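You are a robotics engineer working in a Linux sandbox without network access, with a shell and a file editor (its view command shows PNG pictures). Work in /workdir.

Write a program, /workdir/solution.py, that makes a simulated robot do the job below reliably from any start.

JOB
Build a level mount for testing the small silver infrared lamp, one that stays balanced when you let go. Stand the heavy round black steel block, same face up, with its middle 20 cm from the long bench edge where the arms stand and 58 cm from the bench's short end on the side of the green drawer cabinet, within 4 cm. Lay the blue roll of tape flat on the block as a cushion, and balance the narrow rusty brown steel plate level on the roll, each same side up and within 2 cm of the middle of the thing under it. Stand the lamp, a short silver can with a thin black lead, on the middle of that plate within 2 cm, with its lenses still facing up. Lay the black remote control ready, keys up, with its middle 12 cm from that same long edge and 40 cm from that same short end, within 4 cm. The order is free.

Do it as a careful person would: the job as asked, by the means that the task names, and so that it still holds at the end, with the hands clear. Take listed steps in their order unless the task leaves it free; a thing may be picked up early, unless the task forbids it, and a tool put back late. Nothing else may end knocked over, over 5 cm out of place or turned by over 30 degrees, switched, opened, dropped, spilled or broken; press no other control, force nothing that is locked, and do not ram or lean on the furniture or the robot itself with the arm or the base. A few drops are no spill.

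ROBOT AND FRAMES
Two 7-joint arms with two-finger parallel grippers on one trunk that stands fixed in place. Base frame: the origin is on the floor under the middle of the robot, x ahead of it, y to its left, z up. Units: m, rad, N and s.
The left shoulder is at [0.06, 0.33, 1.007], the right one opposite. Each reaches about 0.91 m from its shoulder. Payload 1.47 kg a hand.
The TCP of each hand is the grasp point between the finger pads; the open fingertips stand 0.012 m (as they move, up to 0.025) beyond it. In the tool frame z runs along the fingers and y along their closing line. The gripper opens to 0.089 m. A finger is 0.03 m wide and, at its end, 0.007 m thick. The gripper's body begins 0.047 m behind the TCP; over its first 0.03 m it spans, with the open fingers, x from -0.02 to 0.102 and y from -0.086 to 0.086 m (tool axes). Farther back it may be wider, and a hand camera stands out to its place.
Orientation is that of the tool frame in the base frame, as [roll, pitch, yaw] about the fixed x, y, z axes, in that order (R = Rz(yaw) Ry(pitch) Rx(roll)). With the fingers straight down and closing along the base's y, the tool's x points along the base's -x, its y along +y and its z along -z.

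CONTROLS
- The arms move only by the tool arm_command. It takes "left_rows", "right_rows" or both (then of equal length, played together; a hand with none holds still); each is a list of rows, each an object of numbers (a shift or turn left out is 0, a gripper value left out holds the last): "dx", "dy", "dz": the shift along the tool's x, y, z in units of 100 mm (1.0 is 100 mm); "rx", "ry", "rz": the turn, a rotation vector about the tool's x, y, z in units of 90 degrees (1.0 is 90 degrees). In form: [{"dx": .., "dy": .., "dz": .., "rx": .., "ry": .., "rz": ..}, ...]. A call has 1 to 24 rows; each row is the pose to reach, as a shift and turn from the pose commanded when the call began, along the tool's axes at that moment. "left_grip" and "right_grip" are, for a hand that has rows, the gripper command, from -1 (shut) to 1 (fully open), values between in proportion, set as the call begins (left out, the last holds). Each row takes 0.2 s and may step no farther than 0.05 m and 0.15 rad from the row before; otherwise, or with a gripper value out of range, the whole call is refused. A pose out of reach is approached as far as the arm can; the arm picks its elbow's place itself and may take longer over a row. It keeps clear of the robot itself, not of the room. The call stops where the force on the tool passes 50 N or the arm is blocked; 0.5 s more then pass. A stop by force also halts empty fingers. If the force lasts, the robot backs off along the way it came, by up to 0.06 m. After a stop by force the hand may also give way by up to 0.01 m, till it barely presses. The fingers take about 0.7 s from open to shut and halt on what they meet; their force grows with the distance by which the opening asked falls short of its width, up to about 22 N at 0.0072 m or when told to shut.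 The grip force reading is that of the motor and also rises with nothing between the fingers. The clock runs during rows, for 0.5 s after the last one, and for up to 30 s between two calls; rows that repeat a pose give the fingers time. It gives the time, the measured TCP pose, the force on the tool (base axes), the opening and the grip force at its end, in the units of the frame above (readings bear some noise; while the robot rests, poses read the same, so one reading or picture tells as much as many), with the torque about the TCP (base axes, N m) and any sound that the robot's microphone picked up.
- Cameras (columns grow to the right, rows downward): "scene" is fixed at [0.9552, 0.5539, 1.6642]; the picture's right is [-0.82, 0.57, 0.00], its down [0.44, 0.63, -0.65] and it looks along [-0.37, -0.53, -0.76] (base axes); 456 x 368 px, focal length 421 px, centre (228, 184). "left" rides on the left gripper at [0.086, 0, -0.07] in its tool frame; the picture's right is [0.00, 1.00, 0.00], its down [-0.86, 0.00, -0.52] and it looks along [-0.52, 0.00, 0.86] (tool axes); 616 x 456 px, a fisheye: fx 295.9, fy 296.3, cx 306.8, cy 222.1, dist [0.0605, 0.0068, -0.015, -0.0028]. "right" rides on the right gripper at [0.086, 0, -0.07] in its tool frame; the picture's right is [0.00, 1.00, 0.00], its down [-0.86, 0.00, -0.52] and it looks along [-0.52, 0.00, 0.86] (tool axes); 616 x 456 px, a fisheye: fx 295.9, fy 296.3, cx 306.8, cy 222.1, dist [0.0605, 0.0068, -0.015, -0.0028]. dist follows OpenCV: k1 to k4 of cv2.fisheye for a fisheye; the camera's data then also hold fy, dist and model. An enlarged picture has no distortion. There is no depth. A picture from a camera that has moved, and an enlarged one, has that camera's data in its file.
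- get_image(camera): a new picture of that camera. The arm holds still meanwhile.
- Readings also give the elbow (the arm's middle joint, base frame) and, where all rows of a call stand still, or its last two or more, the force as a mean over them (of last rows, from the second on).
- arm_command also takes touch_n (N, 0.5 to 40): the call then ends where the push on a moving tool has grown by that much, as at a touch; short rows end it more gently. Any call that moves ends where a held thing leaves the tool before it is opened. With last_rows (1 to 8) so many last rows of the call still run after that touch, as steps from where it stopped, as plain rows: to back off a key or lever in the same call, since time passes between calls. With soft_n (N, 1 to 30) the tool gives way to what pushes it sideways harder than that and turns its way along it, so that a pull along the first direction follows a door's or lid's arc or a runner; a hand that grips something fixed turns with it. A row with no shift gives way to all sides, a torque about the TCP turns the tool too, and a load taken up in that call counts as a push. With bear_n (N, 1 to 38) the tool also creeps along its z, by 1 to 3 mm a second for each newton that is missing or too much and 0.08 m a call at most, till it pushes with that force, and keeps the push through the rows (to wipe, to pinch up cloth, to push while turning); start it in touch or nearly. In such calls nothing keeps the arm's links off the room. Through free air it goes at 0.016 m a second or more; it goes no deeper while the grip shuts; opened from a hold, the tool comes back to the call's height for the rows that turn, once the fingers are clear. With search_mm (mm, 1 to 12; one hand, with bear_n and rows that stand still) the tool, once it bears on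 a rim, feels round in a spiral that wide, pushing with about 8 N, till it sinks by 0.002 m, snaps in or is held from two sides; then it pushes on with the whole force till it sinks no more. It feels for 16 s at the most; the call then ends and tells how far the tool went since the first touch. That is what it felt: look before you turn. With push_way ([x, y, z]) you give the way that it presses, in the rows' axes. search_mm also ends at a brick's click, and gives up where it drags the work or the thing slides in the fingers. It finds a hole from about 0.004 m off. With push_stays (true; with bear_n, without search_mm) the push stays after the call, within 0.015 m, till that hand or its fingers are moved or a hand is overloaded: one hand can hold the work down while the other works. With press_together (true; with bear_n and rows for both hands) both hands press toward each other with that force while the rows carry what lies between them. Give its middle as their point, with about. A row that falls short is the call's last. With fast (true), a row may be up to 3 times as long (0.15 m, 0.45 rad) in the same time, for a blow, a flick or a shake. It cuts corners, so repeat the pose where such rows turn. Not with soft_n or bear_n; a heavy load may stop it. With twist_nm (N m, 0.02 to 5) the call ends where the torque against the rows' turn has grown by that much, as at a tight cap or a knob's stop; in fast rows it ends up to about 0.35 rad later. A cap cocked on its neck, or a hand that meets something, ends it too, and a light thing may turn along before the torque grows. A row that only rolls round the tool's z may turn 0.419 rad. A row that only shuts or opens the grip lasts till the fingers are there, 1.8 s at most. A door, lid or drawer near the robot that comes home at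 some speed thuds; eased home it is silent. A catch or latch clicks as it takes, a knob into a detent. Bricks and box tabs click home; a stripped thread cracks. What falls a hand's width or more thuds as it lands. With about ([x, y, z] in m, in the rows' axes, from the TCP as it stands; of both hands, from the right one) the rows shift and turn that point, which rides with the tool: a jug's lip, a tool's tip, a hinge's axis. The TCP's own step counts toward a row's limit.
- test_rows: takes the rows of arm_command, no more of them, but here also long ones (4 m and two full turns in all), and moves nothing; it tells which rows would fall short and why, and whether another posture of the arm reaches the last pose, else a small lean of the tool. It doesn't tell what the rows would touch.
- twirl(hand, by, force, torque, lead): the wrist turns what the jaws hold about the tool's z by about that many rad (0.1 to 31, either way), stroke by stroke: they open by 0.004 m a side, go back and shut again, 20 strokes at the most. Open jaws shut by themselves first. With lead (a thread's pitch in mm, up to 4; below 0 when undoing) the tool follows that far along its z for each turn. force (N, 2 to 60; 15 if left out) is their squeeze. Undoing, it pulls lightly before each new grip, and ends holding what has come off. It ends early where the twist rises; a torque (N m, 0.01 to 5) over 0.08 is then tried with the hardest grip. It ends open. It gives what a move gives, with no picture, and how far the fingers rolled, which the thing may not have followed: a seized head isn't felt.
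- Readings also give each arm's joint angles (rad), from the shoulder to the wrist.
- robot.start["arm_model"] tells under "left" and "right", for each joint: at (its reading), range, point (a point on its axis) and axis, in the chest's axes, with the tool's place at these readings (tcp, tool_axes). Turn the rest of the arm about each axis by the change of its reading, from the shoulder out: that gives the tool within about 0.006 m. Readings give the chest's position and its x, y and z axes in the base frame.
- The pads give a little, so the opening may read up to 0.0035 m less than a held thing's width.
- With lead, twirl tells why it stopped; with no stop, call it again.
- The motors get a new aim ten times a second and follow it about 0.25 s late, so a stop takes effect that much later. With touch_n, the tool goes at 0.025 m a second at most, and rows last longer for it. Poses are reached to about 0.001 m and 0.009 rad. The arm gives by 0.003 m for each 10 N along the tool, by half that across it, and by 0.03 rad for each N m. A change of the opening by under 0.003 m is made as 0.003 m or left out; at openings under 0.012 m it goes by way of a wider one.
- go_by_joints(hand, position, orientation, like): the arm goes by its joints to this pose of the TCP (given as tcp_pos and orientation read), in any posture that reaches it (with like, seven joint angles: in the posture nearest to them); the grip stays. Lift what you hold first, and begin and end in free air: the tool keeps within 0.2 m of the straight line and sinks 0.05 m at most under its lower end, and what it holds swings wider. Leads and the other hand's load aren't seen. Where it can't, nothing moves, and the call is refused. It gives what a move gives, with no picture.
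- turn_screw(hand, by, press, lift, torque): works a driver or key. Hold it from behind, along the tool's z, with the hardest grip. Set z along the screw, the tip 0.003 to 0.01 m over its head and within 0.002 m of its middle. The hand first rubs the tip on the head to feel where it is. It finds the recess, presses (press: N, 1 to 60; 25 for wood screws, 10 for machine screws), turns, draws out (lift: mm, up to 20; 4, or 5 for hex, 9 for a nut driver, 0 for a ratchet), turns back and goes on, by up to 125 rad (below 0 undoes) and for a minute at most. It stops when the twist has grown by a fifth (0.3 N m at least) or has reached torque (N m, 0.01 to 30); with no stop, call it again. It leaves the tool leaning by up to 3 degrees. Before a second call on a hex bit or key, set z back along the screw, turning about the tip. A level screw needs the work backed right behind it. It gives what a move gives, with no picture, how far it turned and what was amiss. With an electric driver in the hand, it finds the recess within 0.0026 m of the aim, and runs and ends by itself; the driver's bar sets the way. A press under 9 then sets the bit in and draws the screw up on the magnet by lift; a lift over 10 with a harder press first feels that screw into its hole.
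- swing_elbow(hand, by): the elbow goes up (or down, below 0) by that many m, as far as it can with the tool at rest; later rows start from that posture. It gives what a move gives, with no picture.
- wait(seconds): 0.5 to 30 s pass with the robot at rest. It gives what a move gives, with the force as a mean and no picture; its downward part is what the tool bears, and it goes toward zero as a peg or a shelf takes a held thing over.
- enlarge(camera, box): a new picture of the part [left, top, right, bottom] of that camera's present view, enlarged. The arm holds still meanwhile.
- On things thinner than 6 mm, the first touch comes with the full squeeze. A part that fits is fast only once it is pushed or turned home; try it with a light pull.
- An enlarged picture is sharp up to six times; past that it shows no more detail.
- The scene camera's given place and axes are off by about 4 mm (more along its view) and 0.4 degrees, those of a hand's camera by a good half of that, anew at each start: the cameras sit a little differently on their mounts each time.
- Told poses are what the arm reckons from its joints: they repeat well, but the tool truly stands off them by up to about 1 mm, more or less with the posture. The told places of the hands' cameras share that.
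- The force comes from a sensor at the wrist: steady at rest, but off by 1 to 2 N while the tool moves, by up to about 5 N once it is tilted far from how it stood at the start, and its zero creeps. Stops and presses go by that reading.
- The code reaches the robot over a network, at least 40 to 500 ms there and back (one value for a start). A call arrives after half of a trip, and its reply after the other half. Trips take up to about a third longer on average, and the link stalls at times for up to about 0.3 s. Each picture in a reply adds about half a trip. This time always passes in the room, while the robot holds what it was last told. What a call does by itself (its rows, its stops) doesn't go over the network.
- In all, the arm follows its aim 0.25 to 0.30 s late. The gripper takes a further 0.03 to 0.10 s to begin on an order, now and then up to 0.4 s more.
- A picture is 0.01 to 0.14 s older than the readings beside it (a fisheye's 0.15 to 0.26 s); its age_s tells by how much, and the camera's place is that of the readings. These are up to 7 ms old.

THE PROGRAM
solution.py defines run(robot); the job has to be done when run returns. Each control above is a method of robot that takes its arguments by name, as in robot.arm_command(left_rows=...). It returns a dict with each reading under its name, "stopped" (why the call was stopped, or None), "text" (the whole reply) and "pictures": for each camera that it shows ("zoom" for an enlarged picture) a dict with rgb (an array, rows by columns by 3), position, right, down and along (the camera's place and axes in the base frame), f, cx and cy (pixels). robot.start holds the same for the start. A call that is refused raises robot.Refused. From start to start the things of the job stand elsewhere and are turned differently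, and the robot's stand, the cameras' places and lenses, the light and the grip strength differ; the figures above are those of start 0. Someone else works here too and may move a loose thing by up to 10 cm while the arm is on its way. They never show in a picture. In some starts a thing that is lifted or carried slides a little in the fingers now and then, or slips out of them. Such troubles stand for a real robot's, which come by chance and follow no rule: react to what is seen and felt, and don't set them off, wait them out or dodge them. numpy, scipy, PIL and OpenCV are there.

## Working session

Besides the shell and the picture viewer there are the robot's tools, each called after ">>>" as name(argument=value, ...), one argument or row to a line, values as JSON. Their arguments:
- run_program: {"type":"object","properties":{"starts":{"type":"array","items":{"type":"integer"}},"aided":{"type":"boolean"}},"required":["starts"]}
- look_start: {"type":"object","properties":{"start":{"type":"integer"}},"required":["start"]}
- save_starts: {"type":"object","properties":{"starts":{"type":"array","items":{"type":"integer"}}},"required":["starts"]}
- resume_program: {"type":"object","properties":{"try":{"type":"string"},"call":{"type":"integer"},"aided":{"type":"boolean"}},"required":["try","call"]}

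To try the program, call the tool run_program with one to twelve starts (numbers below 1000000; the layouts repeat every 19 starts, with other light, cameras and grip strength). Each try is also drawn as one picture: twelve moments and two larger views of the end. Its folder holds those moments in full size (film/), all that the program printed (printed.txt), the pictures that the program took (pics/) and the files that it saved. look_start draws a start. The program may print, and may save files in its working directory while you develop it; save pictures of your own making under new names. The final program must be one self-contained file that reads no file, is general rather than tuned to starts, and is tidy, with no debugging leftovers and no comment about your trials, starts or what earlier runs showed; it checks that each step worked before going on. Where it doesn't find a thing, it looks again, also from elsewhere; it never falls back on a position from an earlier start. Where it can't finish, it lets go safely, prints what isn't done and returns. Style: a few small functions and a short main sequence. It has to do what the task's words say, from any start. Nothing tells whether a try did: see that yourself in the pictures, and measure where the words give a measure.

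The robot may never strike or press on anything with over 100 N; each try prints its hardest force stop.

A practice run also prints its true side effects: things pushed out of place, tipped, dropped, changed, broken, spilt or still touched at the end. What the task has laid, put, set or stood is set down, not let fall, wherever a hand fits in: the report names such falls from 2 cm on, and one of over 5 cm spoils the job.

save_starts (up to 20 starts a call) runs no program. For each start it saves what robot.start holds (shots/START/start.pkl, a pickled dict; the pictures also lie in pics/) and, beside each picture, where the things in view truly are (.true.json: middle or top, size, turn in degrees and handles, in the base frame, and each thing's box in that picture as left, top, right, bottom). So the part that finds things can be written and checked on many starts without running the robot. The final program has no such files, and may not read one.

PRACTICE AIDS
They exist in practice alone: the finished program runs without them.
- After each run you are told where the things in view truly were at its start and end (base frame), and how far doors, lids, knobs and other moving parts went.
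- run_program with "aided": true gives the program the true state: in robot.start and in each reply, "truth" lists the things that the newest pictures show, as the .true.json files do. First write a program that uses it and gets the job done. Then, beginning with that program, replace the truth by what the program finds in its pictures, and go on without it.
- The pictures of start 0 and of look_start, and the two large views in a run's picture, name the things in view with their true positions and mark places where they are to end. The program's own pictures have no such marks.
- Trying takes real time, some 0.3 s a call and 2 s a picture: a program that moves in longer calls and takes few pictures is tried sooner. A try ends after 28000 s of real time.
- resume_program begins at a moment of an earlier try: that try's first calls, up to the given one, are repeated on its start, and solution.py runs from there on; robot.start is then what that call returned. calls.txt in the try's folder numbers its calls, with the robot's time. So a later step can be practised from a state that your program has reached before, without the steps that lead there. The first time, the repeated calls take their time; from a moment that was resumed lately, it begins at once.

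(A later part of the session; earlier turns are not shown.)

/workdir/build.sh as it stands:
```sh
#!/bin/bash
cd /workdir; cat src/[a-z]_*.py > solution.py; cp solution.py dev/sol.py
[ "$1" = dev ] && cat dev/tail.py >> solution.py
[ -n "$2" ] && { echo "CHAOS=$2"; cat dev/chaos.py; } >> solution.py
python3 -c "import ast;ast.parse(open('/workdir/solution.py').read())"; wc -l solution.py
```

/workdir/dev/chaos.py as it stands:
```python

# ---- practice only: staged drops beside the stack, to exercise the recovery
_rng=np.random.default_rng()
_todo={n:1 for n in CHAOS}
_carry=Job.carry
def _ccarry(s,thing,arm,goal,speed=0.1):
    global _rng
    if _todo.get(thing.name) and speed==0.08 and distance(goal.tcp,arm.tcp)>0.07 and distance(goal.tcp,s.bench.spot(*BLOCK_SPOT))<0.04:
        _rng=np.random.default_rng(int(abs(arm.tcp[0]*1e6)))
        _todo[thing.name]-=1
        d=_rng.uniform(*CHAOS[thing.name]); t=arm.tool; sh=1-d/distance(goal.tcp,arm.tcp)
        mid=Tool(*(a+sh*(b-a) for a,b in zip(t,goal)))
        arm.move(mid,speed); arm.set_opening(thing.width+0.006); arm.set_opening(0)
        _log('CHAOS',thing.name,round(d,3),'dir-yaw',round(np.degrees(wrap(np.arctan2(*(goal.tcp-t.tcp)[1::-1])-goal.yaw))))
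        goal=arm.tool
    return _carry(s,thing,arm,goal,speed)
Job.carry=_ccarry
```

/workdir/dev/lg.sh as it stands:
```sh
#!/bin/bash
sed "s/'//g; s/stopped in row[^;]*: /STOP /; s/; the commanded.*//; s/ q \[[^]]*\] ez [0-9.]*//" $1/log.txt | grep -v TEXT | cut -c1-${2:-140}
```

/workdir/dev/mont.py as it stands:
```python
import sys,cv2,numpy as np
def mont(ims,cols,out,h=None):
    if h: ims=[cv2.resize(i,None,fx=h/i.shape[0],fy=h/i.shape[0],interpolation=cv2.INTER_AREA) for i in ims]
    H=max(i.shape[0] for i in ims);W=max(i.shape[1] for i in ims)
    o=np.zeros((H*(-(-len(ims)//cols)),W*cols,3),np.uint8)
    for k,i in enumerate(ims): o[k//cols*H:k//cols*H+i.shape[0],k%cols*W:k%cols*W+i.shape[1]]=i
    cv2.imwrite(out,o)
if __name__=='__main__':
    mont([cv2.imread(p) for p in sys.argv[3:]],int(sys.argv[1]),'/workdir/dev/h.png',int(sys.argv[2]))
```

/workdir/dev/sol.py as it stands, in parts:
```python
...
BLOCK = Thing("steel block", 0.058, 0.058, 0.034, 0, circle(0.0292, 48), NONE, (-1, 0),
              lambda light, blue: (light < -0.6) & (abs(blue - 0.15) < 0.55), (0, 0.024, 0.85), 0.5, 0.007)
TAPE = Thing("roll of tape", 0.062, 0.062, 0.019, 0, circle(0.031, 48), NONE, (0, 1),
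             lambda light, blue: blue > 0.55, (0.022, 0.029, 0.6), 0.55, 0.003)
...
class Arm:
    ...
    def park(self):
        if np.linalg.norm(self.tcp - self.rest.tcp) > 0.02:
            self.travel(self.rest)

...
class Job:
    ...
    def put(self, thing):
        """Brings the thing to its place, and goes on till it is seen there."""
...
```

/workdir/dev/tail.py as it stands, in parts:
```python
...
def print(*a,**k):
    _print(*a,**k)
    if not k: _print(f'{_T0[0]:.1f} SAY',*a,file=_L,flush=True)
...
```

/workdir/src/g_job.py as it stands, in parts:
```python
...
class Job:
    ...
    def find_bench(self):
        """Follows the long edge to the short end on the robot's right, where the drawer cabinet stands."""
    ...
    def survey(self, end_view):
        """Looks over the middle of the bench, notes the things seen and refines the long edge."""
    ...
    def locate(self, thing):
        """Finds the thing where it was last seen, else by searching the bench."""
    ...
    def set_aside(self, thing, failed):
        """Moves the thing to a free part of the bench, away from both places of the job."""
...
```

>>> resume_program(
  try="runs/008_start12",
  call=21,
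  aided=true,
)

```text
start 12: the program ran to its end; ended at 50 s after 14 calls; force stops 0; side effects: steel slug is still touched; picture: runs/011_start12/film.png
truly, at the start (base frame, m): round steel block middle [0.639, -0.096, 0.881], turned 8.0 degrees; test area top [0.51, -0.08, 0.86], turned -90.0 degrees; insulating tape middle [0.798, -0.165, 0.872], turned -104.0 degrees; rusty steel plate middle [0.522, -0.141, 0.863], turned -90.0 degrees; infrared lamp middle [0.618, 0.277, 0.895], turned -90.0 degrees; remote control middle [0.697, 0.212, 0.866], turned -90.0 degrees; camera stand middle [0.448, 0.244, 0.893], turned to -0.0 degrees (shut 0.0, open 70.0); extension jack middle [0.436, 0.143, 0.866], turned 173.0 degrees; pink power jack middle [0.386, 0.251, 0.866], turned -169.0 degrees; black power lead middle [0.414, 0.256, 0.869]; camera B2 video jack middle [0.387, 0.265, 0.867], turned 180.0 degrees; black video lead middle [0.414, 0.262, 0.868]; wing nut middle [0.475, 0.239, 0.873], turned to -0.0 degrees (shut 0.0, open 90.0); extension plug middle [0.481, 0.115, 0.865], turned -14.0 degrees; black extension lead middle [0.497, 0.188, 0.863]; bullet camera middle [0.489, 0.285, 0.892], turned -104.0 degrees
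truly, at the end (base frame, m): round steel block middle [0.638, -0.096, 0.925], turned 8.0 degrees; test area top [0.51, -0.08, 0.86], turned -90.0 degrees; insulating tape middle [0.75, -0.106, 0.872], turned -159.0 degrees; rusty steel plate middle [0.522, -0.141, 0.863], turned -90.0 degrees; infrared lamp middle [0.618, 0.277, 0.895], turned -90.0 degrees; remote control middle [0.697, 0.212, 0.866], turned -90.0 degrees; black video test lead middle [0.766, -0.09, 0.874]; recorder switch middle [0.665, -0.243, 0.887], turned to -12.0 degrees (shut -12.0, open 12.0); erase button middle [0.693, -0.275, 0.911], slid to -0.0 (shut 0.0, open 0.002); snapshot button middle [0.729, -0.275, 0.911], slid to -0.0 (shut 0.0, open 0.002); record button middle [0.765, -0.275, 0.911], slid to -0.0 (shut 0.0, open 0.002); plug-in adapter middle [0.703, 0.131, 0.879], turned -90.0 degrees; small black plug middle [0.628, 0.146, 0.865], turned -163.0 degrees; black power lead middle [0.645, 0.151, 0.88]; test recorder middle [0.755, -0.315, 0.962], turned 180.0 degrees; thin black lead middle [0.759, 0.137, 0.881]
truly, parts that move: camera stand turns from 0 (shut) to 70 (open) degrees: -0 at the start, -0 to -0 on the way, -0 at the end; wing nut turns from 0 (shut) to 90 (open) degrees: -0 at the start, -0 to -0 on the way, -0 at the end; recorder switch turns from -12 (shut) to 12 (open) degrees: -12 at the start, -12 to -12 on the way, -12 at the end; erase button slides from 0 (shut) to 2 (open) mm: -0 at the start, -0 to -0 on the way, -0 at the end; snapshot button slides from 0 (shut) to 2 (open) mm: -0 at the start, -0 to -0 on the way, -0 at the end; record button slides from 0 (shut) to 2 (open) mm: -0 at the start, -0 to -0 on the way, -0 at the end
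0.07 0.07 [-0.1, 0.2, 0.0] 0.1 [('round stee', [0.639, -0.096, 0.881], 0), ('insulating', [0.75, -0.106, 0.872], 175)]
0.066 0.0661 [-0.2, 0.1, 0.0] 0.0 [('round stee', [0.639, -0.096, 0.881], 0), ('insulating', [0.75, -0.105, 0.872], 175)]
0.0625 0.0619 [-0.2, 0.1, 0.1] 0.1 [('round stee', [0.639, -0.096, 0.881], 0), ('insulating', [0.75, -0.106, 0.872], 175)]
0.059 0.0588 [-0.3, 0.0, 0.0] 0.1 [('round stee', [0.639, -0.096, 0.881], 0), ('insulating', [0.75, -0.105, 0.872], 175)]
0.0555 0.0577 [-0.1, -0.9, 0.1] 4.5 [('round stee', [0.638, -0.096, 0.881], 0), ('insulating', [0.75, -0.105, 0.872], 175)]
0.0 0.0577 [-0.2, -0.4, 0.3] 27.4 [('round stee', [0.638, -0.096, 0.881], 0), ('insulating', [0.75, -0.106, 0.872], 175)]
lifted [('round stee', [0.638, -0.096, 0.925], 0), ('insulating', [0.75, -0.106, 0.872], 175)]
```

```bash
cd /workdir && sed -n 39,43p runs/008_start16/calls.txt; cat > solution.py <<'E'
import numpy as np
UPBY=0.004
def run(robot):
    def show(tag,cam='right'):
        r=robot.get_image(camera=cam)
        print(tag,[(t['name'][:10],t['centre'],t['tilt']) for t in r['truth'] if t['name'] in('insulating tape',)])
    def up(h,n=1):
        c,s=np.cos(np.radians(20)),np.sin(np.radians(20))
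        return robot.arm_command(right_rows=[{'dz':-h*c*10*(i+1)/n,'dx':h*s*10*(i+1)/n} for i in range(n)])
    print(up(UPBY,2)['right_tcp_pos'])
    r=robot.arm_command(right_rows=[{}]*3,right_grip=-1.0); show('closed %s'%r['right_wrist_force'])
    up(0.045,5); show('lifted')
E
```

```text
39 75.7 s arm_command
40 78.1 s arm_command
41 78.4 s get_image
42 80.4 s arm_command
43 83.0 s arm_command
```

>>> resume_program(
  try="runs/008_start16",
  call=41,
  aided=true,
)

```text
start 16: the program ran to its end; ended at 84 s after 5 calls; force stops 0; side effects: tape is still touched; picture: runs/012_start16/film.png
truly, at the start (base frame, m): round steel block middle [0.619, -0.009, 0.88], turned 56.0 degrees; test area top [0.51, -0.08, 0.86], turned -90.0 degrees; insulating tape middle [0.741, -0.039, 0.873], turned -145.0 degrees; rusty steel plate middle [0.454, -0.096, 0.863], turned -90.0 degrees; infrared lamp middle [0.618, 0.277, 0.895], turned -90.0 degrees; remote control middle [0.697, 0.212, 0.866], turned -90.0 degrees; camera stand middle [0.448, 0.244, 0.893], turned to -0.0 degrees (shut 0.0, open 70.0); pink power jack middle [0.386, 0.251, 0.866], turned -169.0 degrees; camera B2 video jack middle [0.387, 0.266, 0.867], turned -180.0 degrees; black power lead middle [0.414, 0.256, 0.869]; black video lead middle [0.414, 0.262, 0.868]; extension jack middle [0.436, 0.144, 0.866], turned 173.0 degrees; wing nut middle [0.475, 0.24, 0.873], turned to -0.0 degrees (shut 0.0, open 90.0); bullet camera middle [0.489, 0.285, 0.892], turned -104.0 degrees; extension plug middle [0.481, 0.115, 0.865], turned -14.0 degrees; black extension lead middle [0.497, 0.188, 0.863]
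truly, at the end (base frame, m): round steel block middle [0.576, 0.03, 0.877], turned 57.0 degrees; test area top [0.51, -0.08, 0.86], turned -90.0 degrees; insulating tape middle [0.736, -0.037, 0.918], turned -160.0 degrees; rusty steel plate middle [0.454, -0.096, 0.863], turned -90.0 degrees; infrared lamp middle [0.618, 0.277, 0.895], turned -90.0 degrees; remote control middle [0.697, 0.212, 0.866], turned -90.0 degrees; black video test lead middle [0.769, -0.087, 0.882]; plug-in adapter middle [0.703, 0.131, 0.879], turned -90.0 degrees; thin black lead middle [0.759, 0.137, 0.881]; black power lead middle [0.645, 0.151, 0.88]; recorder switch middle [0.665, -0.243, 0.887], turned to -12.0 degrees (shut -12.0, open 12.0); small black plug middle [0.628, 0.146, 0.865], turned -162.0 degrees; snapshot button middle [0.729, -0.275, 0.911], slid to -0.0 (shut 0.0, open 0.002); record button middle [0.765, -0.275, 0.911], slid to -0.0 (shut 0.0, open 0.002); erase button middle [0.693, -0.275, 0.911], slid to -0.0 (shut 0.0, open 0.002); wrapped cable hank middle [0.871, 0.175, 0.882], turned -90.0 degrees
truly, parts that move: camera stand turns from 0 (shut) to 70 (open) degrees: -0 at the start, -0 to 4.6 on the way, -0 at the end; wing nut turns from 0 (shut) to 90 (open) degrees: -0 at the start, -0 to -0 on the way, -0 at the end; recorder switch turns from -12 (shut) to 12 (open) degrees: -12 at the start, -12 to -12 on the way, -12 at the end; erase button slides from 0 (shut) to 2 (open) mm: -0 at the start, -0 to -0 on the way, -0 at the end; snapshot button slides from 0 (shut) to 2 (open) mm: -0 at the start, -0 to -0 on the way, -0 at the end; wing nut turns from 0 (shut) to 90 (open) degrees: -0 at the start, -0 to -0 on the way, -0 at the end; wing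 nut turns from 0 (shut) to 90 (open) degrees: 0 at the start, 0 to 0 on the way, 0 at the end; lamp bracket turns from 0 (shut) to 80 (open) degrees: 0 at the start, 0 to 0 on the way, 0 at the end
[0.7325, -0.0402, 0.8912]
closed [-0.3, -0.3, 1.2] [('insulating', [0.736, -0.037, 0.873], 7)]
lifted [('insulating', [0.736, -0.037, 0.918], 7)]
```

```bash
cd /workdir && ls runs/012_start16/pics runs/012_start16; python3 dev/mont.py 2 456 $(ls runs/012_start16/pics/*right.png | tail -2)
```

```text
runs/012_start16:
calls.txt
film
film.png
pics
printed.txt
solution.py

runs/012_start16/pics:
054_right.json
054_right.png
058_right.json
058_right.png
060_right.json
060_right.png
```

View /workdir/dev/h.png

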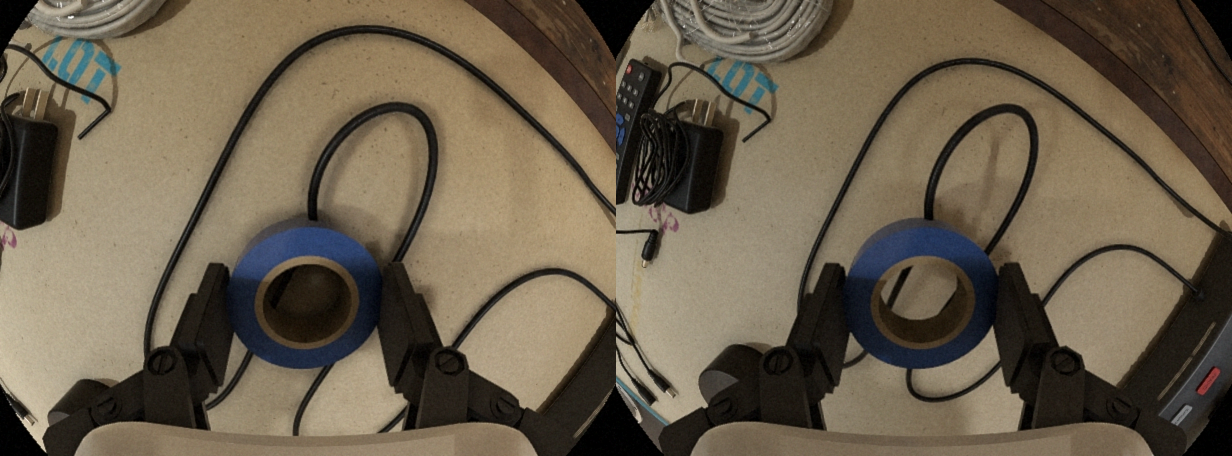

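```bash
cd /workdir && cat > solution.py <<'E'
import numpy as np
def run(robot):
    r=robot.get_image(camera='scene'); p=r['pictures']['scene']
    t=[t for t in r['truth'] if t['name']=='insulating tape'][0]
    d=np.array(t['centre'])-p['position']; z=d@p['along']
    u,v=p['cx']+p['f']*(d@p['right'])/z,p['cy']+p['f']*(d@p['down'])/z
    robot.enlarge(camera='scene',box=[int(u-34),int(v-28),int(u+34),int(v+28)])
E
```

```text
(no output)
```

>>> resume_program(
  try="runs/008_start16",
  call=2,
  aided=true,
)

```text
start 16: the program ran to its end; ended at 9 s after 2 calls; force stops 0; side effects: none; picture: runs/013_start16/film.png
truly, at the start (base frame, m): round steel block middle [0.619, -0.009, 0.88], turned 56.0 degrees; test area top [0.51, -0.08, 0.86], turned -90.0 degrees; insulating tape middle [0.741, -0.039, 0.873], turned -145.0 degrees; rusty steel plate middle [0.454, -0.096, 0.863], turned -90.0 degrees; infrared lamp middle [0.618, 0.277, 0.895], turned -90.0 degrees; remote control middle [0.697, 0.212, 0.866], turned -90.0 degrees; camera stand middle [0.448, 0.244, 0.893], turned to -0.0 degrees (shut 0.0, open 70.0); pink power jack middle [0.386, 0.251, 0.866], turned -169.0 degrees; camera B2 video jack middle [0.387, 0.266, 0.867], turned -180.0 degrees; black power lead middle [0.414, 0.256, 0.869]; black video lead middle [0.414, 0.262, 0.868]; extension jack middle [0.436, 0.144, 0.866], turned 173.0 degrees; wing nut middle [0.475, 0.24, 0.873], turned to -0.0 degrees (shut 0.0, open 90.0); bullet camera middle [0.489, 0.285, 0.892], turned -104.0 degrees; extension plug middle [0.481, 0.115, 0.865], turned -14.0 degrees; black extension lead middle [0.497, 0.188, 0.863]
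truly, at the end (base frame, m): round steel block middle [0.619, -0.009, 0.88], turned 56.0 degrees; test area top [0.51, -0.08, 0.86], turned -90.0 degrees; insulating tape middle [0.741, -0.039, 0.873], turned -145.0 degrees; rusty steel plate middle [0.454, -0.096, 0.863], turned -90.0 degrees; infrared lamp middle [0.618, 0.277, 0.895], turned -90.0 degrees; remote control middle [0.697, 0.212, 0.866], turned -90.0 degrees; white terminal plug middle [0.466, 0.544, 0.889], turned 123.0 degrees; big hank's outer power plug middle [0.47, 0.527, 0.887], turned 91.0 degrees; camera B1 video jack middle [0.44, 0.466, 0.867], turned 67.0 degrees; marker pen middle [0.428, -0.41, 0.869], turned -87.0 degrees; red power jack middle [0.447, 0.478, 0.867], turned 143.0 degrees; camera stand middle [0.466, 0.369, 0.891], turned to 4.6 degrees (shut 0.0, open 70.0); wing nut middle [0.496, 0.362, 0.91], turned to 0.0 degrees (shut 0.0, open 90.0); thin white lead middle [0.493, 0.522, 0.889]; big hank's outer white video plug middle [0.487, 0.544, 0.89], turned 75.0 degrees; thin white lead middle [0.506, 0.513, 0.892]
truly, parts that move: camera stand turns from 0 (shut) to 70 (open) degrees: -0 at the start, -0 to 4.6 on the way, 4.6 at the end; wing nut turns from 0 (shut) to 90 (open) degrees: -0 at the start, -0 to -0 on the way, 0 at the end
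```

>>> resume_program(
  try="runs/008_start16",
  call=32,
  aided=true,
)

```text
start 16: the program ran to its end; ended at 68 s after 2 calls; force stops 0; side effects: none; picture: runs/014_start16/film.png
truly, at the start (base frame, m): round steel block middle [0.619, -0.009, 0.88], turned 56.0 degrees; test area top [0.51, -0.08, 0.86], turned -90.0 degrees; insulating tape middle [0.741, -0.039, 0.873], turned -145.0 degrees; rusty steel plate middle [0.454, -0.096, 0.863], turned -90.0 degrees; infrared lamp middle [0.618, 0.277, 0.895], turned -90.0 degrees; remote control middle [0.697, 0.212, 0.866], turned -90.0 degrees; camera stand middle [0.448, 0.244, 0.893], turned to -0.0 degrees (shut 0.0, open 70.0); pink power jack middle [0.386, 0.251, 0.866], turned -169.0 degrees; camera B2 video jack middle [0.387, 0.266, 0.867], turned -180.0 degrees; black power lead middle [0.414, 0.256, 0.869]; black video lead middle [0.414, 0.262, 0.868]; extension jack middle [0.436, 0.144, 0.866], turned 173.0 degrees; wing nut middle [0.475, 0.24, 0.873], turned to -0.0 degrees (shut 0.0, open 90.0); bullet camera middle [0.489, 0.285, 0.892], turned -104.0 degrees; extension plug middle [0.481, 0.115, 0.865], turned -14.0 degrees; black extension lead middle [0.497, 0.188, 0.863]
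truly, at the end (base frame, m): round steel block middle [0.576, 0.03, 0.877], turned 57.0 degrees; test area top [0.51, -0.08, 0.86], turned -90.0 degrees; insulating tape middle [0.737, -0.036, 0.873], turned -159.0 degrees; rusty steel plate middle [0.454, -0.096, 0.863], turned -90.0 degrees; infrared lamp middle [0.618, 0.277, 0.895], turned -90.0 degrees; remote control middle [0.697, 0.212, 0.866], turned -90.0 degrees; extension plug middle [0.481, 0.115, 0.865], turned -14.0 degrees; small black plug middle [0.628, 0.146, 0.865], turned -162.0 degrees; black power lead middle [0.645, 0.151, 0.88]; extension jack middle [0.436, 0.144, 0.866], turned 173.0 degrees; black extension lead middle [0.497, 0.188, 0.863]; plug-in adapter middle [0.703, 0.131, 0.879], turned -90.0 degrees; log key middle [0.658, 0.201, 0.873], slid to -0.0 (shut 0.0, open 0.001); info key middle [0.666, 0.201, 0.873], slid to -0.0 (shut 0.0, open 0.001); fast key middle [0.674, 0.201, 0.873], slid to -0.0 (shut 0.0, open 0.001); zoom key middle [0.658, 0.212, 0.873], slid to -0.0 (shut 0.0, open 0.001)
truly, parts that move: camera stand turns from 0 (shut) to 70 (open) degrees: -0 at the start, -0 to 4.6 on the way, -0 at the end; wing nut turns from 0 (shut) to 90 (open) degrees: -0 at the start, -0 to -0 on the way, -0 at the end; recorder switch turns from -12 (shut) to 12 (open) degrees: -12 at the start, -12 to -12 on the way, -12 at the end; erase button slides from 0 (shut) to 2 (open) mm: -0 at the start, -0 to -0 on the way, -0 at the end; snapshot button slides from 0 (shut) to 2 (open) mm: -0 at the start, -0 to -0 on the way, -0 at the end; wing nut turns from 0 (shut) to 90 (open) degrees: -0 at the start, -0 to -0 on the way, -0 at the end; wing nut turns from 0 (shut)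 to 90 (open) degrees: 0 at the start, 0 to 0 on the way, 0 at the end; lamp bracket turns from 0 (shut) to 80 (open) degrees: 0 at the start, 0 to 0 on the way, 0 at the end
```

```bash
cd /workdir && python3 dev/mont.py 2 500 runs/013_start16/pics/*zoom*.png runs/014_start16/pics/*zoom*.png
```

```text
(no output)
```

View /workdir/dev/h.png

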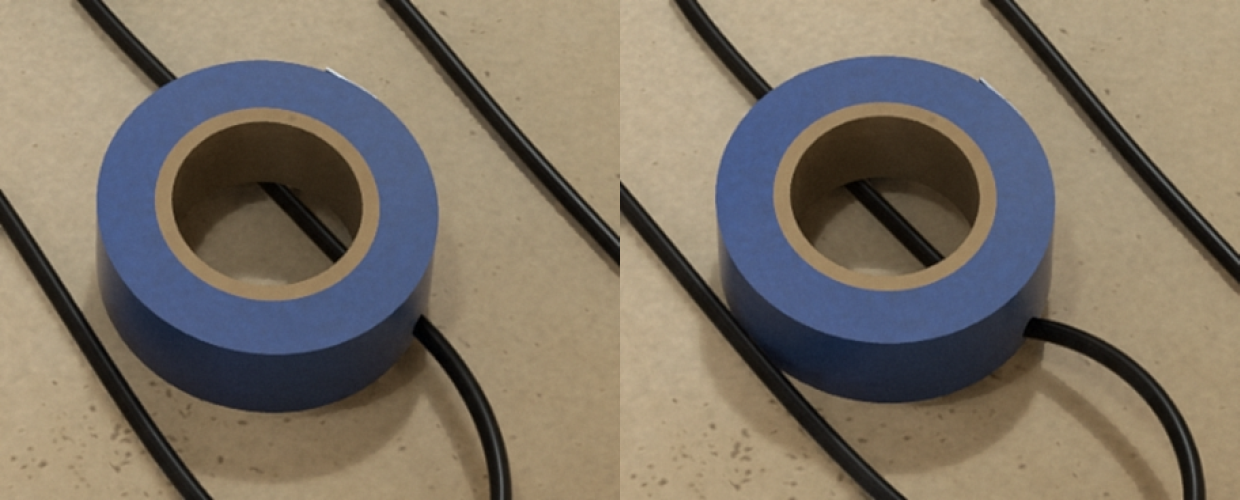

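```bash
cd /workdir && ./build.sh dev && cat >> solution.py <<'E'
def _run(robot):
    job=Job(robot); job.survey(job.find_bench())
    try: job.set_aside(TAPE,[])
    except Trouble as t: print(t)
    job.views.clear(); job.locate(TAPE); print('tilt',_TR['insulating tape']['tilt'])
    job.put(BLOCK); print('tilt',_TR['insulating tape']['tilt'])
    for a in job.arms: a.park()
E
```

```text
805 solution.py
```

>>> run_program(
  starts=[12,16,0],
  aided=true,
)

```text
start 12: the program ran to its end; ended at 91 s after 55 calls; force stops 0; side effects: none; picture: runs/015_start12/film.png
truly, at the start (base frame, m): round steel block middle [0.639, -0.096, 0.881], turned 8.0 degrees; test area top [0.51, -0.08, 0.86], turned -90.0 degrees; insulating tape middle [0.798, -0.165, 0.872], turned -104.0 degrees; rusty steel plate middle [0.522, -0.141, 0.863], turned -90.0 degrees; infrared lamp middle [0.618, 0.277, 0.895], turned -90.0 degrees; remote control middle [0.697, 0.212, 0.866], turned -90.0 degrees; camera stand middle [0.448, 0.244, 0.893], turned to -0.0 degrees (shut 0.0, open 70.0); extension jack middle [0.436, 0.143, 0.866], turned 173.0 degrees; pink power jack middle [0.386, 0.251, 0.866], turned -169.0 degrees; black power lead middle [0.414, 0.256, 0.869]; camera B2 video jack middle [0.387, 0.265, 0.867], turned 180.0 degrees; black video lead middle [0.414, 0.262, 0.868]; wing nut middle [0.475, 0.239, 0.873], turned to -0.0 degrees (shut 0.0, open 90.0); extension plug middle [0.481, 0.115, 0.865], turned -14.0 degrees; black extension lead middle [0.497, 0.188, 0.863]; bullet camera middle [0.489, 0.285, 0.892], turned -104.0 degrees
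truly, at the end (base frame, m): round steel block middle [0.579, 0.033, 0.877], turned 8.0 degrees; test area top [0.51, -0.08, 0.86], turned -90.0 degrees; insulating tape middle [0.728, -0.168, 0.869], turned -120.0 degrees; rusty steel plate middle [0.522, -0.141, 0.863], turned -90.0 degrees; infrared lamp middle [0.618, 0.277, 0.895], turned -90.0 degrees; remote control middle [0.697, 0.212, 0.866], turned -90.0 degrees; white terminal plug middle [0.466, 0.544, 0.889], turned 123.0 degrees; big hank's outer power plug middle [0.47, 0.527, 0.887], turned 91.0 degrees; marker pen middle [0.428, -0.41, 0.869], turned -87.0 degrees; camera B1 video jack middle [0.44, 0.466, 0.867], turned 67.0 degrees; red power jack middle [0.447, 0.478, 0.867], turned 142.0 degrees; camera stand middle [0.467, 0.369, 0.891], turned to 4.6 degrees (shut 0.0, open 70.0); wing nut middle [0.496, 0.362, 0.91], turned to 0.0 degrees (shut 0.0, open 90.0); big hank's outer white video plug middle [0.487, 0.544, 0.89], turned 75.0 degrees; thin white lead middle [0.494, 0.521, 0.889]; thin white lead middle [0.506, 0.513, 0.892]
truly, parts that move: camera stand turns from 0 (shut) to 70 (open) degrees: -0 at the start, -0 to 4.6 on the way, 4.6 at the end; wing nut turns from 0 (shut) to 90 (open) degrees: -0 at the start, -0 to -0 on the way, 0 at the end; recorder switch turns from -12 (shut) to 12 (open) degrees: -12 at the start, -12 to -12 on the way, -12 at the end; erase button slides from 0 (shut) to 2 (open) mm: -0 at the start, -0 to -0 on the way, -0 at the end; snapshot button slides from 0 (shut) to 2 (open) mm: -0 at the start, -0 to -0 on the way, -0 at the end; wing nut turns from 0 (shut) to 90 (open) degrees: -0 at the start, -0 to -0 on the way, -0 at the end; wing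 nut turns from 0 (shut) to 90 (open) degrees: 0 at the start, 0 to 0 on the way, 0 at the end; lamp bracket turns from 0 (shut) to 80 (open) degrees: 0 at the start, 0 to 0 on the way, 0 at the end
tilt 0
tilt 0

start 16: the program ran to its end; ended at 106 s after 54 calls; force stops 0; side effects: none; picture: runs/015_start16/film.png
truly, at the start (base frame, m): round steel block middle [0.619, -0.009, 0.88], turned 56.0 degrees; test area top [0.51, -0.08, 0.86], turned -90.0 degrees; insulating tape middle [0.741, -0.039, 0.873], turned -145.0 degrees; rusty steel plate middle [0.454, -0.096, 0.863], turned -90.0 degrees; infrared lamp middle [0.618, 0.277, 0.895], turned -90.0 degrees; remote control middle [0.697, 0.212, 0.866], turned -90.0 degrees; camera stand middle [0.448, 0.244, 0.893], turned to -0.0 degrees (shut 0.0, open 70.0); pink power jack middle [0.386, 0.251, 0.866], turned -169.0 degrees; camera B2 video jack middle [0.387, 0.266, 0.867], turned -180.0 degrees; black power lead middle [0.414, 0.256, 0.869]; black video lead middle [0.414, 0.262, 0.868]; extension jack middle [0.436, 0.144, 0.866], turned 173.0 degrees; wing nut middle [0.475, 0.24, 0.873], turned to -0.0 degrees (shut 0.0, open 90.0); bullet camera middle [0.489, 0.285, 0.892], turned -104.0 degrees; extension plug middle [0.481, 0.115, 0.865], turned -14.0 degrees; black extension lead middle [0.497, 0.188, 0.863]
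truly, at the end (base frame, m): round steel block middle [0.577, 0.031, 0.877], turned 57.0 degrees; test area top [0.51, -0.08, 0.86], turned -90.0 degrees; insulating tape middle [0.725, -0.171, 0.869], turned -147.0 degrees; rusty steel plate middle [0.454, -0.096, 0.863], turned -90.0 degrees; infrared lamp middle [0.618, 0.277, 0.895], turned -90.0 degrees; remote control middle [0.697, 0.212, 0.866], turned -90.0 degrees; white terminal plug middle [0.466, 0.544, 0.889], turned 123.0 degrees; big hank's outer power plug middle [0.47, 0.527, 0.887], turned 91.0 degrees; camera B1 video jack middle [0.44, 0.466, 0.867], turned 67.0 degrees; red power jack middle [0.447, 0.478, 0.867], turned 143.0 degrees; marker pen middle [0.428, -0.41, 0.869], turned -87.0 degrees; camera stand middle [0.466, 0.369, 0.891], turned to 4.6 degrees (shut 0.0, open 70.0); wing nut middle [0.496, 0.362, 0.91], turned to 0.0 degrees (shut 0.0, open 90.0); big hank's outer white video plug middle [0.487, 0.544, 0.89], turned 75.0 degrees; small hook middle [0.409, 0.626, 0.886], turned -90.0 degrees; thin white lead middle [0.506, 0.513, 0.892]
truly, parts that move: camera stand turns from 0 (shut) to 70 (open) degrees: -0 at the start, -0 to 4.6 on the way, 4.6 at the end; wing nut turns from 0 (shut) to 90 (open) degrees: -0 at the start, -0 to -0 on the way, 0 at the end; recorder switch turns from -12 (shut) to 12 (open) degrees: -12 at the start, -12 to -12 on the way, -12 at the end; erase button slides from 0 (shut) to 2 (open) mm: -0 at the start, -0 to -0 on the way, -0 at the end; snapshot button slides from 0 (shut) to 2 (open) mm: -0 at the start, -0 to -0 on the way, -0 at the end; wing nut turns from 0 (shut) to 90 (open) degrees: -0 at the start, -0 to -0 on the way,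 -0 at the end; wing nut turns from 0 (shut) to 90 (open) degrees: 0 at the start, 0 to 0 on the way, 0 at the end; lamp bracket turns from 0 (shut) to 80 (open) degrees: 0 at the start, 0 to 0 on the way, 0 at the end
tilt 0
tilt 0

start 0: the program ran to its end; ended at 110 s after 58 calls; force stops 0; side effects: none; picture: runs/015_start0/film.png
truly, at the start (base frame, m): round steel block middle [0.783, 0.065, 0.88], turned -10.0 degrees; test area top [0.56, 0.02, 0.86], turned -90.0 degrees; insulating tape middle [0.845, -0.031, 0.872], turned 15.0 degrees; rusty steel plate middle [0.509, -0.062, 0.863], turned -90.0 degrees; infrared lamp middle [0.668, 0.377, 0.895], turned -90.0 degrees; remote control middle [0.747, 0.312, 0.866], turned -90.0 degrees; extension jack middle [0.486, 0.243, 0.866], turned 173.0 degrees; extension plug middle [0.531, 0.215, 0.865], turned -14.0 degrees; camera stand middle [0.498, 0.344, 0.893], turned to -0.0 degrees (shut 0.0, open 70.0); pink power jack middle [0.436, 0.351, 0.866], turned -169.0 degrees; camera B2 video jack middle [0.437, 0.365, 0.867], turned 180.0 degrees; black power lead middle [0.464, 0.356, 0.869]; black video lead middle [0.464, 0.362, 0.868]; wing nut middle [0.525, 0.339, 0.873], turned to -0.0 degrees (shut 0.0, open 90.0); black extension lead middle [0.547, 0.288, 0.863]; coupler's grey jack middle [0.563, -0.25, 0.867], turned 90.0 degrees
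truly, at the end (base frame, m): round steel block middle [0.628, 0.126, 0.877], turned -9.0 degrees; test area top [0.56, 0.02, 0.86], turned -90.0 degrees; insulating tape middle [0.778, -0.074, 0.869], turned 11.0 degrees; rusty steel plate middle [0.509, -0.062, 0.863], turned -90.0 degrees; infrared lamp middle [0.668, 0.377, 0.895], turned -90.0 degrees; remote control middle [0.747, 0.312, 0.866], turned -90.0 degrees; camera stand middle [0.517, 0.469, 0.891], turned to 4.6 degrees (shut 0.0, open 70.0); camera B2 video jack middle [0.437, 0.365, 0.867], turned 180.0 degrees; wing nut middle [0.547, 0.461, 0.91], turned to 0.0 degrees (shut 0.0, open 90.0); pink power jack middle [0.436, 0.351, 0.866], turned -169.0 degrees; camera stand middle [0.498, 0.344, 0.893], turned to -0.0 degrees (shut 0.0, open 70.0); black power lead middle [0.464, 0.356, 0.869]; camera B1 video jack middle [0.49, 0.566, 0.867], turned 67.0 degrees; black video lead middle [0.524, 0.524, 0.872]; bullet camera middle [0.539, 0.385, 0.892], turned -104.0 degrees; red power jack middle [0.497, 0.578, 0.867], turned 142.0 degrees
truly, parts that move: camera stand turns from 0 (shut) to 70 (open) degrees: -0 at the start, -0 to 4.6 on the way, -0 at the end; wing nut turns from 0 (shut) to 90 (open) degrees: -0 at the start, -0 to -0 on the way, 0 at the end; camera stand turns from 0 (shut) to 70 (open) degrees: 4.6 at the start, 4.6 to 4.6 on the way, 4.6 at the end; camera stand turns from 0 (shut) to 70 (open) degrees: -0 at the start, -0 to -0 on the way, -0 at the end; recorder switch turns from -12 (shut) to 12 (open) degrees: -12 at the start, -12 to -12 on the way, -12 at the end; erase button slides from 0 (shut) to 2 (open) mm: -0 at the start, -0 to -0 on the way, -0 at the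 end; snapshot button slides from 0 (shut) to 2 (open) mm: -0 at the start, -0 to -0 on the way, -0 at the end; record button slides from 0 (shut) to 2 (open) mm: -0 at the start, -0 to -0 on the way, -0 at the end
tilt 0
tilt 0
```

```bash
cd /workdir && for s in 12 16 0; do dev/lg.sh runs/015_start$s 130 | awk '/PLAN roll of tape/{f=1} /PLAN steel/{f=0} f' | grep "PLAN\|match\|grip: -1\|touch_n: 3" | grep -v "base 0.894"; done; python3 - <<'E'
import pickle,numpy as np,cv2
ims=[]
for s in (12,16,0):
    V=pickle.load(open(f'/workdir/runs/015_start{s}/views.pkl','rb'))
    ims.append(np.vstack([cv2.resize(np.ascontiguousarray(V[n][0]['rgb'][...,::-1]),(493,365)) for n in (9,-1)]))
cv2.imwrite('/workdir/dev/h.png',np.hstack(ims))
E
```

```text
32.6 PLAN roll of tape right yaw/lean/end [15.0, 25.0, 15.0] off 0.0 lift 0.905 end [0.73, -0.169] cpu 0.1
38.0 match 10 roll of tape r 0.04 base 0.86 score 0.85 ([0.8, -0.166], 0) (err, [2.0, -1.0], z, 0.859, tilt, 5)
41.9 match 11 roll of tape r 0.04 base 0.86 score 0.84 ([0.798, -0.166], 0) (err, [-1.0, 10.0], z, 0.856, tilt, 18)
43.7    r 3 {right_grip: -1.0} [0.7964, -0.1662, 0.8896] F [-0.3, -0.3, 2.7] w 0.0598  
51.7    r 17 {touch_n: 3} [0.7269, -0.1693, 0.8895] F [0.8, -0.5, 0.4] w 0.0598 STOP the force on the tool changed by as much as w
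56.8 match 12 roll of tape r 0.16 base 0.86 score 0.82 ([0.73, -0.168], 0) (err, [2.0, -0.0], z, 0.86, tilt, 0)
58.5 match 13 steel block r 0.16 base 0.86 score 0.81 ([0.64, -0.097], 0) (err, [1.0, -1.0], z, 0.863, tilt, 0)
60.0 match 14 roll of tape r 0.12 base 0.86 score 0.0 None None
60.0 match 14 steel plate r 0.12 base 0.86 score 0.0 None None
60.0 match 14 remote control r 0.12 base 0.86 score 0.0 None None
60.0 match 14 infrared lamp r 0.12 base 0.86 score 0.22 ([0.641, 0.126], 9) (err, [23.0, -151.0], z, 0.873, tilt, 0)
31.5 PLAN roll of tape right yaw/lean/end [15.0, 25.0, 15.0] off 0.0 lift 0.905 end [0.724, -0.171] cpu 0.1
42.8 match 10 roll of tape r 0.04 base 0.86 score 0.84 ([0.738, -0.041], 0) (err, [-3.0, -2.0], z, 0.859, tilt, 7)
47.7 match 11 roll of tape r 0.04 base 0.86 score 0.81 ([0.737, -0.041], 0) (err, [-4.0, -2.0], z, 0.859, tilt, 7)
50.0    r 3 {right_grip: -1.0} [0.7371, -0.0408, 0.8886] F [-1.6, 0.1, 1.3] w 0.0616  
60.0    r 18 {touch_n: 3} [0.7207, -0.1717, 0.8887] F [-0.6, -0.5, 1.5] w 0.0616 STOP the force on the tool changed by as much as 
66.5 match 12 roll of tape r 0.16 base 0.86 score 0.82 ([0.723, -0.171], 0) (err, [-2.0, -0.0], z, 0.86, tilt, 0)
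68.8 match 13 steel block r 0.16 base 0.86 score 0.82 ([0.616, -0.009], 0) (err, [-3.0, -0.0], z, 0.859, tilt, 6)
70.6 match 14 roll of tape r 0.12 base 0.86 score 0.0 None None
70.6 match 14 steel plate r 0.12 base 0.86 score 0.0 None None
70.6 match 14 remote control r 0.12 base 0.86 score 0.0 None None
70.6 match 14 infrared lamp r 0.12 base 0.86 score 0.23 ([0.637, 0.126], 9) (err, [19.0, -151.0], z, 0.873, tilt, 0)
33.8 PLAN roll of tape right yaw/lean/end [15.0, 45.0, 15.0] off 0.0 lift 0.905 end [0.775, -0.073] cpu 0.1
44.3 match 10 roll of tape r 0.04 base 0.86 score 0.85 ([0.842, -0.032], 0) (err, [-3.0, -1.0], z, 0.86, tilt, 5)
48.3 match 11 roll of tape r 0.04 base 0.86 score 0.82 ([0.842, -0.033], 0) (err, [-3.0, -2.0], z, 0.86, tilt, 5)
50.1    r 3 {right_grip: -1.0} [0.8383, -0.0344, 0.8883] F [-0.9, 0.7, 0.4] w 0.0624  
58.8    r 18 {touch_n: 3} [0.7697, -0.0753, 0.8879] F [-0.8, 0.6, 1.0] w 0.0624 STOP the force on the tool changed by as much as w
64.5 match 12 roll of tape r 0.16 base 0.86 score 0.82 ([0.776, -0.075], 0) (err, [-2.0, -1.0], z, 0.86, tilt, 0)
67.0 match 13 steel block r 0.16 base 0.86 score 0.84 ([0.781, 0.063], 0) (err, [-2.0, -2.0], z, 0.859, tilt, 7)
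75.2 match 14 roll of tape r 0.12 base 0.86 score 0.0 None None
75.2 match 14 steel plate r 0.12 base 0.86 score 0.0 None None
75.2 match 14 remote control r 0.12 base 0.86 score 0.0 None None
75.2 match 14 infrared lamp r 0.12 base 0.86 score 0.22 ([0.691, 0.223], 8) (err, [23.0, -154.0], z, 0.873, tilt, 0)
```

View /workdir/dev/h.png

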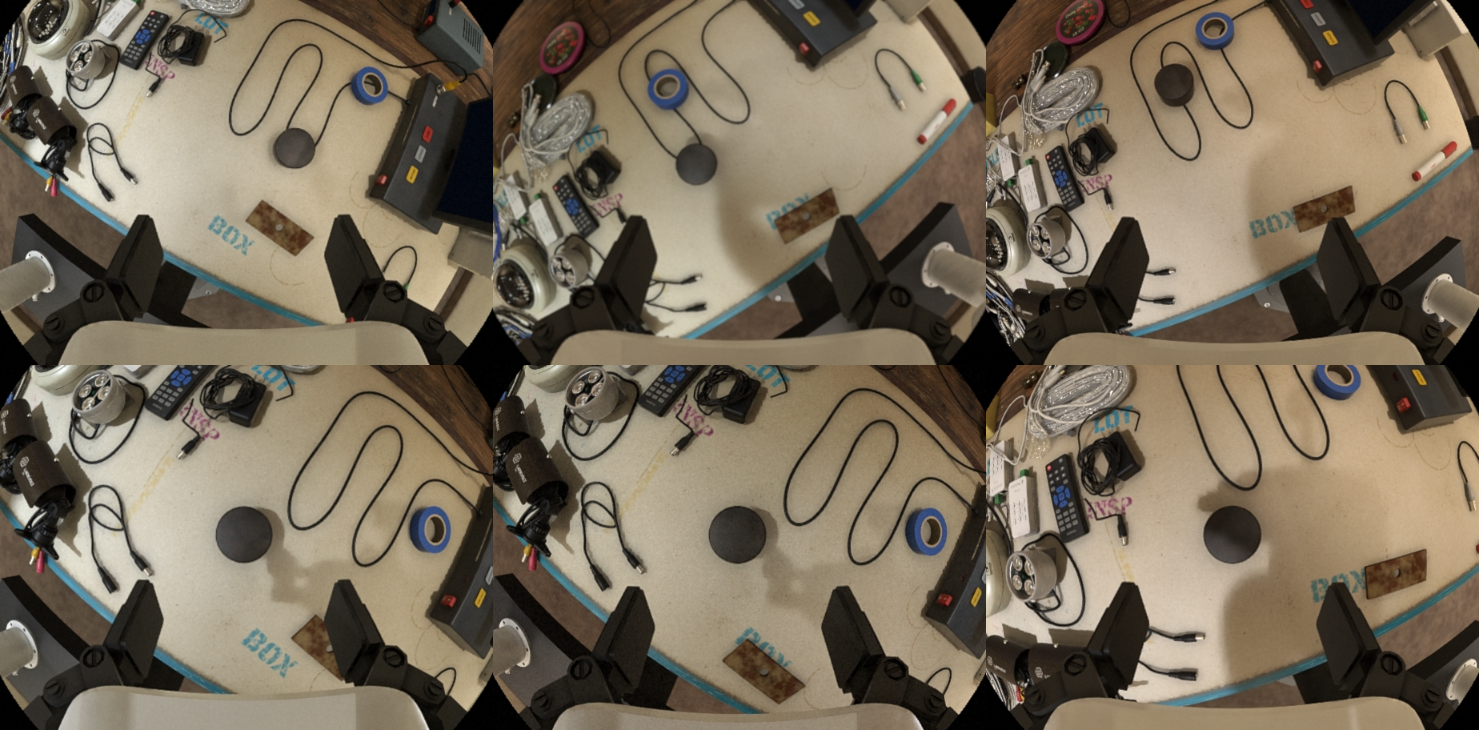

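```bash
cd /workdir && for t in "steel block" "roll of tape" "steel plate" "remote control" "infrared lamp"; do echo -n "$t: "; cat runs/008_start{8,12,13,14}/log.txt runs/015*/log.txt | grep "match .* $t r 0.04" | sed "s/.*score \([0-9.]*\).*err., \[\([^]]*\)\].*/\1[\2]/; s/\.0//g; s/ //g" | tr '\n' ' '; echo; done; cat runs/008_*/log.txt | grep -o " ez [0-9.]*" | sort | uniq -c | head -5; dev/lg.sh runs/008_start14 150| awk '/CHAOS/{f=1} f' | grep "PLAN\|SAY\|grip: -1\|touch_n: 3\|r 0.04" | head -30
```

```text
steel block: 0.82[-1,1] 0.71[-2,0] 0.85[-1,-1] 0.75[-0,-1] 0.79[1,1] 0.63[2,0] 0.77[3,0] 0.76[3,1] 0.82[-2,-3] 0.73[-2,-3] 0.86[-2,-1] 0.75[-1,-1] 0.85[-3,-1] 0.7[-5,-3] 
roll of tape: 0.81[-4,-4] 0.75[-5,-4] 0.84[0,-1] 0.82[0,-1] 0.81[-2,-1] 0.8[0,-1] 0.8[-1,-1] 0.82[-1,-2] 0.84[-1,-2] 0.8[-3,-2] 0.81[-1,2] 0.81[-1,0] 0.85[-3,-1] 0.82[-3,-2] 0.85[2,-1] 0.84[-1,10] 0.84[-3,-2] 0.81[-4,-2] 
steel plate: 0.83[-0,-1] 0.82[-0,-1] 0.78[1,2] 0.74[1,2] 0.82[1,-0] 0.83[2,-1] 0.83[3,-2] 0.83[2,0] 0.83[3,-1] 0.84[3,-0] 0.79[1,4] 0.77[1,5] 0.77[2,3] 0.75[4,4] 0.75[2,2] 0.72[2,2] 0.78[2,1] 0.75[1,0] 0.7[2,1] 0.62[2,-2] 0.8[1,2] 223.7match38steelplater04base0.86score0NoneNone 0.8[-0,3] 0.77[1,1] 
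remote control: 0.83[6,2] 0.7[5,1] 0.79[4,2] 0.69[4,1] 0.84[2,-1] 0.72[5,-1] 0.84[2,1] 0.78[5,1] 
infrared lamp: 0.62[5,-1] 0.53[6,-3] 0.6[4,-3] 0.54[7,-6] 0.67[3,-0] 0.54[7,-4] 
      2  ez 1.11
      4  ez 1.12
      3  ez 1.15
      3  ez 1.16
      6  ez 1.17
135.6 SAY Trying again: carrying the steel plate failed (it slipped out)
145.9 PLAN roll of tape left yaw/lean/end [0.0, 15.0, -15.0] off 0.0 lift 0.909 end [0.629, 0.03] cpu 0.2
150.7 match 27 roll of tape r 0.04 base 0.86 score 0.81 ([0.714, 0.076], 0) (err, [-1.0, 2.0], z, 0.859, tilt, 175)
155.1 match 28 roll of tape r 0.04 base 0.86 score 0.81 ([0.714, 0.074], 0) (err, [-1.0, 0.0], z, 0.859, tilt, 175)
157.2    l 3 {left_grip: -1.0} [0.7128, 0.0764, 0.8866] F [-0.1, -0.3, -0.5] w 0.0612  
167.7    l 18 {touch_n: 3} [0.6269, 0.0376, 0.9193] F [-0.3, -0.4, 0.1] w 0.0612 STOP the force on the tool changed by as much as was asked
175.1 PLAN steel plate right yaw/lean/end [117.0, 10.0, 45.0] off -0.036000000000000004 lift 0.928 end [0.63, 0.039] cpu 0.7
177.7 PLAN steel plate left yaw/lean/end [-63.0, 0.0, -45.0] off 0.036000000000000004 lift 0.928 end [0.518, -0.037] cpu 0.8
183.9 match 33 steel plate r 0.04 base 0.86 score 0.7 ([0.588, 0.002], 117) (err, [2.0, 1.0], z, 0.86, tilt, 0)
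188.6 match 34 steel plate r 0.04 base 0.86 score 0.62 ([0.588, -0.001], 118) (err, [2.0, -2.0], z, 0.86, tilt, 0)
190.7    l 3 {left_grip: -1.0} [0.6036, -0.0289, 0.8842] F [-0.9, -0.6, 2.3] w 0.0432  
201.1    l 18 {touch_n: 3} [0.5434, -0.063, 0.8842] F [0.0, -0.2, -0.1] w 0.0432 STOP the force on the tool changed by as much as was asked
213.5 PLAN steel plate left yaw/lean/end [-45.0, 0.0, -45.0] off -0.011999999999999997 lift 0.928 end [0.631, 0.041] cpu 0.7
219.2 match 37 steel plate r 0.04 base 0.86 score 0.8 ([0.52, -0.037], 136) (err, [1.0, 2.0], z, 0.86, tilt, 0)
223.7 match 38 steel plate r 0.04 base 0.86 score 0.0 None None
223.7 SAY Trying again: the steel plate is no longer where it was
242.9 PLAN steel plate left yaw/lean/end [-45.0, 5.0, -45.0] off 0.0 lift 0.928 end [0.632, 0.04] cpu 0.7
254.3 match 42 steel plate r 0.04 base 0.86 score 0.8 ([0.495, -0.09], 135) (err, [-0.0, 3.0], z, 0.86, tilt, 0)
258.6 match 43 steel plate r 0.04 base 0.86 score 0.77 ([0.496, -0.092], 135) (err, [1.0, 1.0], z, 0.86, tilt, 0)
260.8    l 3 {left_grip: -1.0} [0.4945, -0.0894, 0.8855] F [-0.9, 0.5, 0.0] w 0.0428  
271.3    l 18 {touch_n: 3} [0.6286, 0.0406, 0.9384] F [-0.3, 0.2, -0.1] w 0.0428 STOP the force on the tool changed by as much as was asked
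291.3 PLAN remote control left yaw/lean/end [0.0, 10.0, -30.0] off -0.024 lift 0.934 end [0.55, -0.151] cpu 0.3
303.1 match 48 remote control r 0.04 base 0.86 score 0.84 ([0.749, 0.213], 0) (err, [2.0, 1.0], z, 0.86, tilt, 0)
307.5 match 49 remote control r 0.04 base 0.86 score 0.78 ([0.752, 0.213], 0) (err, [5.0, 1.0], z, 0.86, tilt, 0)
309.4    l 3 {left_grip: -1.0} [0.7225, 0.2132, 0.8874] F [-0.4, 0.0, 0.9] w 0.0395  
324.9    l 17 {touch_n: 3} [0.5277, -0.1382, 0.8915] F [-0.8, 0.2, 0.8] w 0.0393 STOP the force on the tool changed by as much as was asked
352.9 PLAN infrared lamp left yaw/lean/end [-31.0, 5.0, -31.0] off 0.0 lift 0.934 end [0.629, 0.042] cpu 0.1
358.1 match 53 infrared lamp r 0.04 base 0.86 score 0.67 ([0.671, 0.277], 59) (err, [3.0, -0.0], z, 0.873, tilt, 0)
362.8 match 54 infrared lamp r 0.04 base 0.86 score 0.54 ([0.675, 0.273], 60) (err, [7.0, -4.0], z, 0.873, tilt, 0)
365.0    l 3 {left_grip: -1.0} [0.6692, 0.2771, 0.9069] F [-1.0, 0.8, -0.5] w 0.0607  
```

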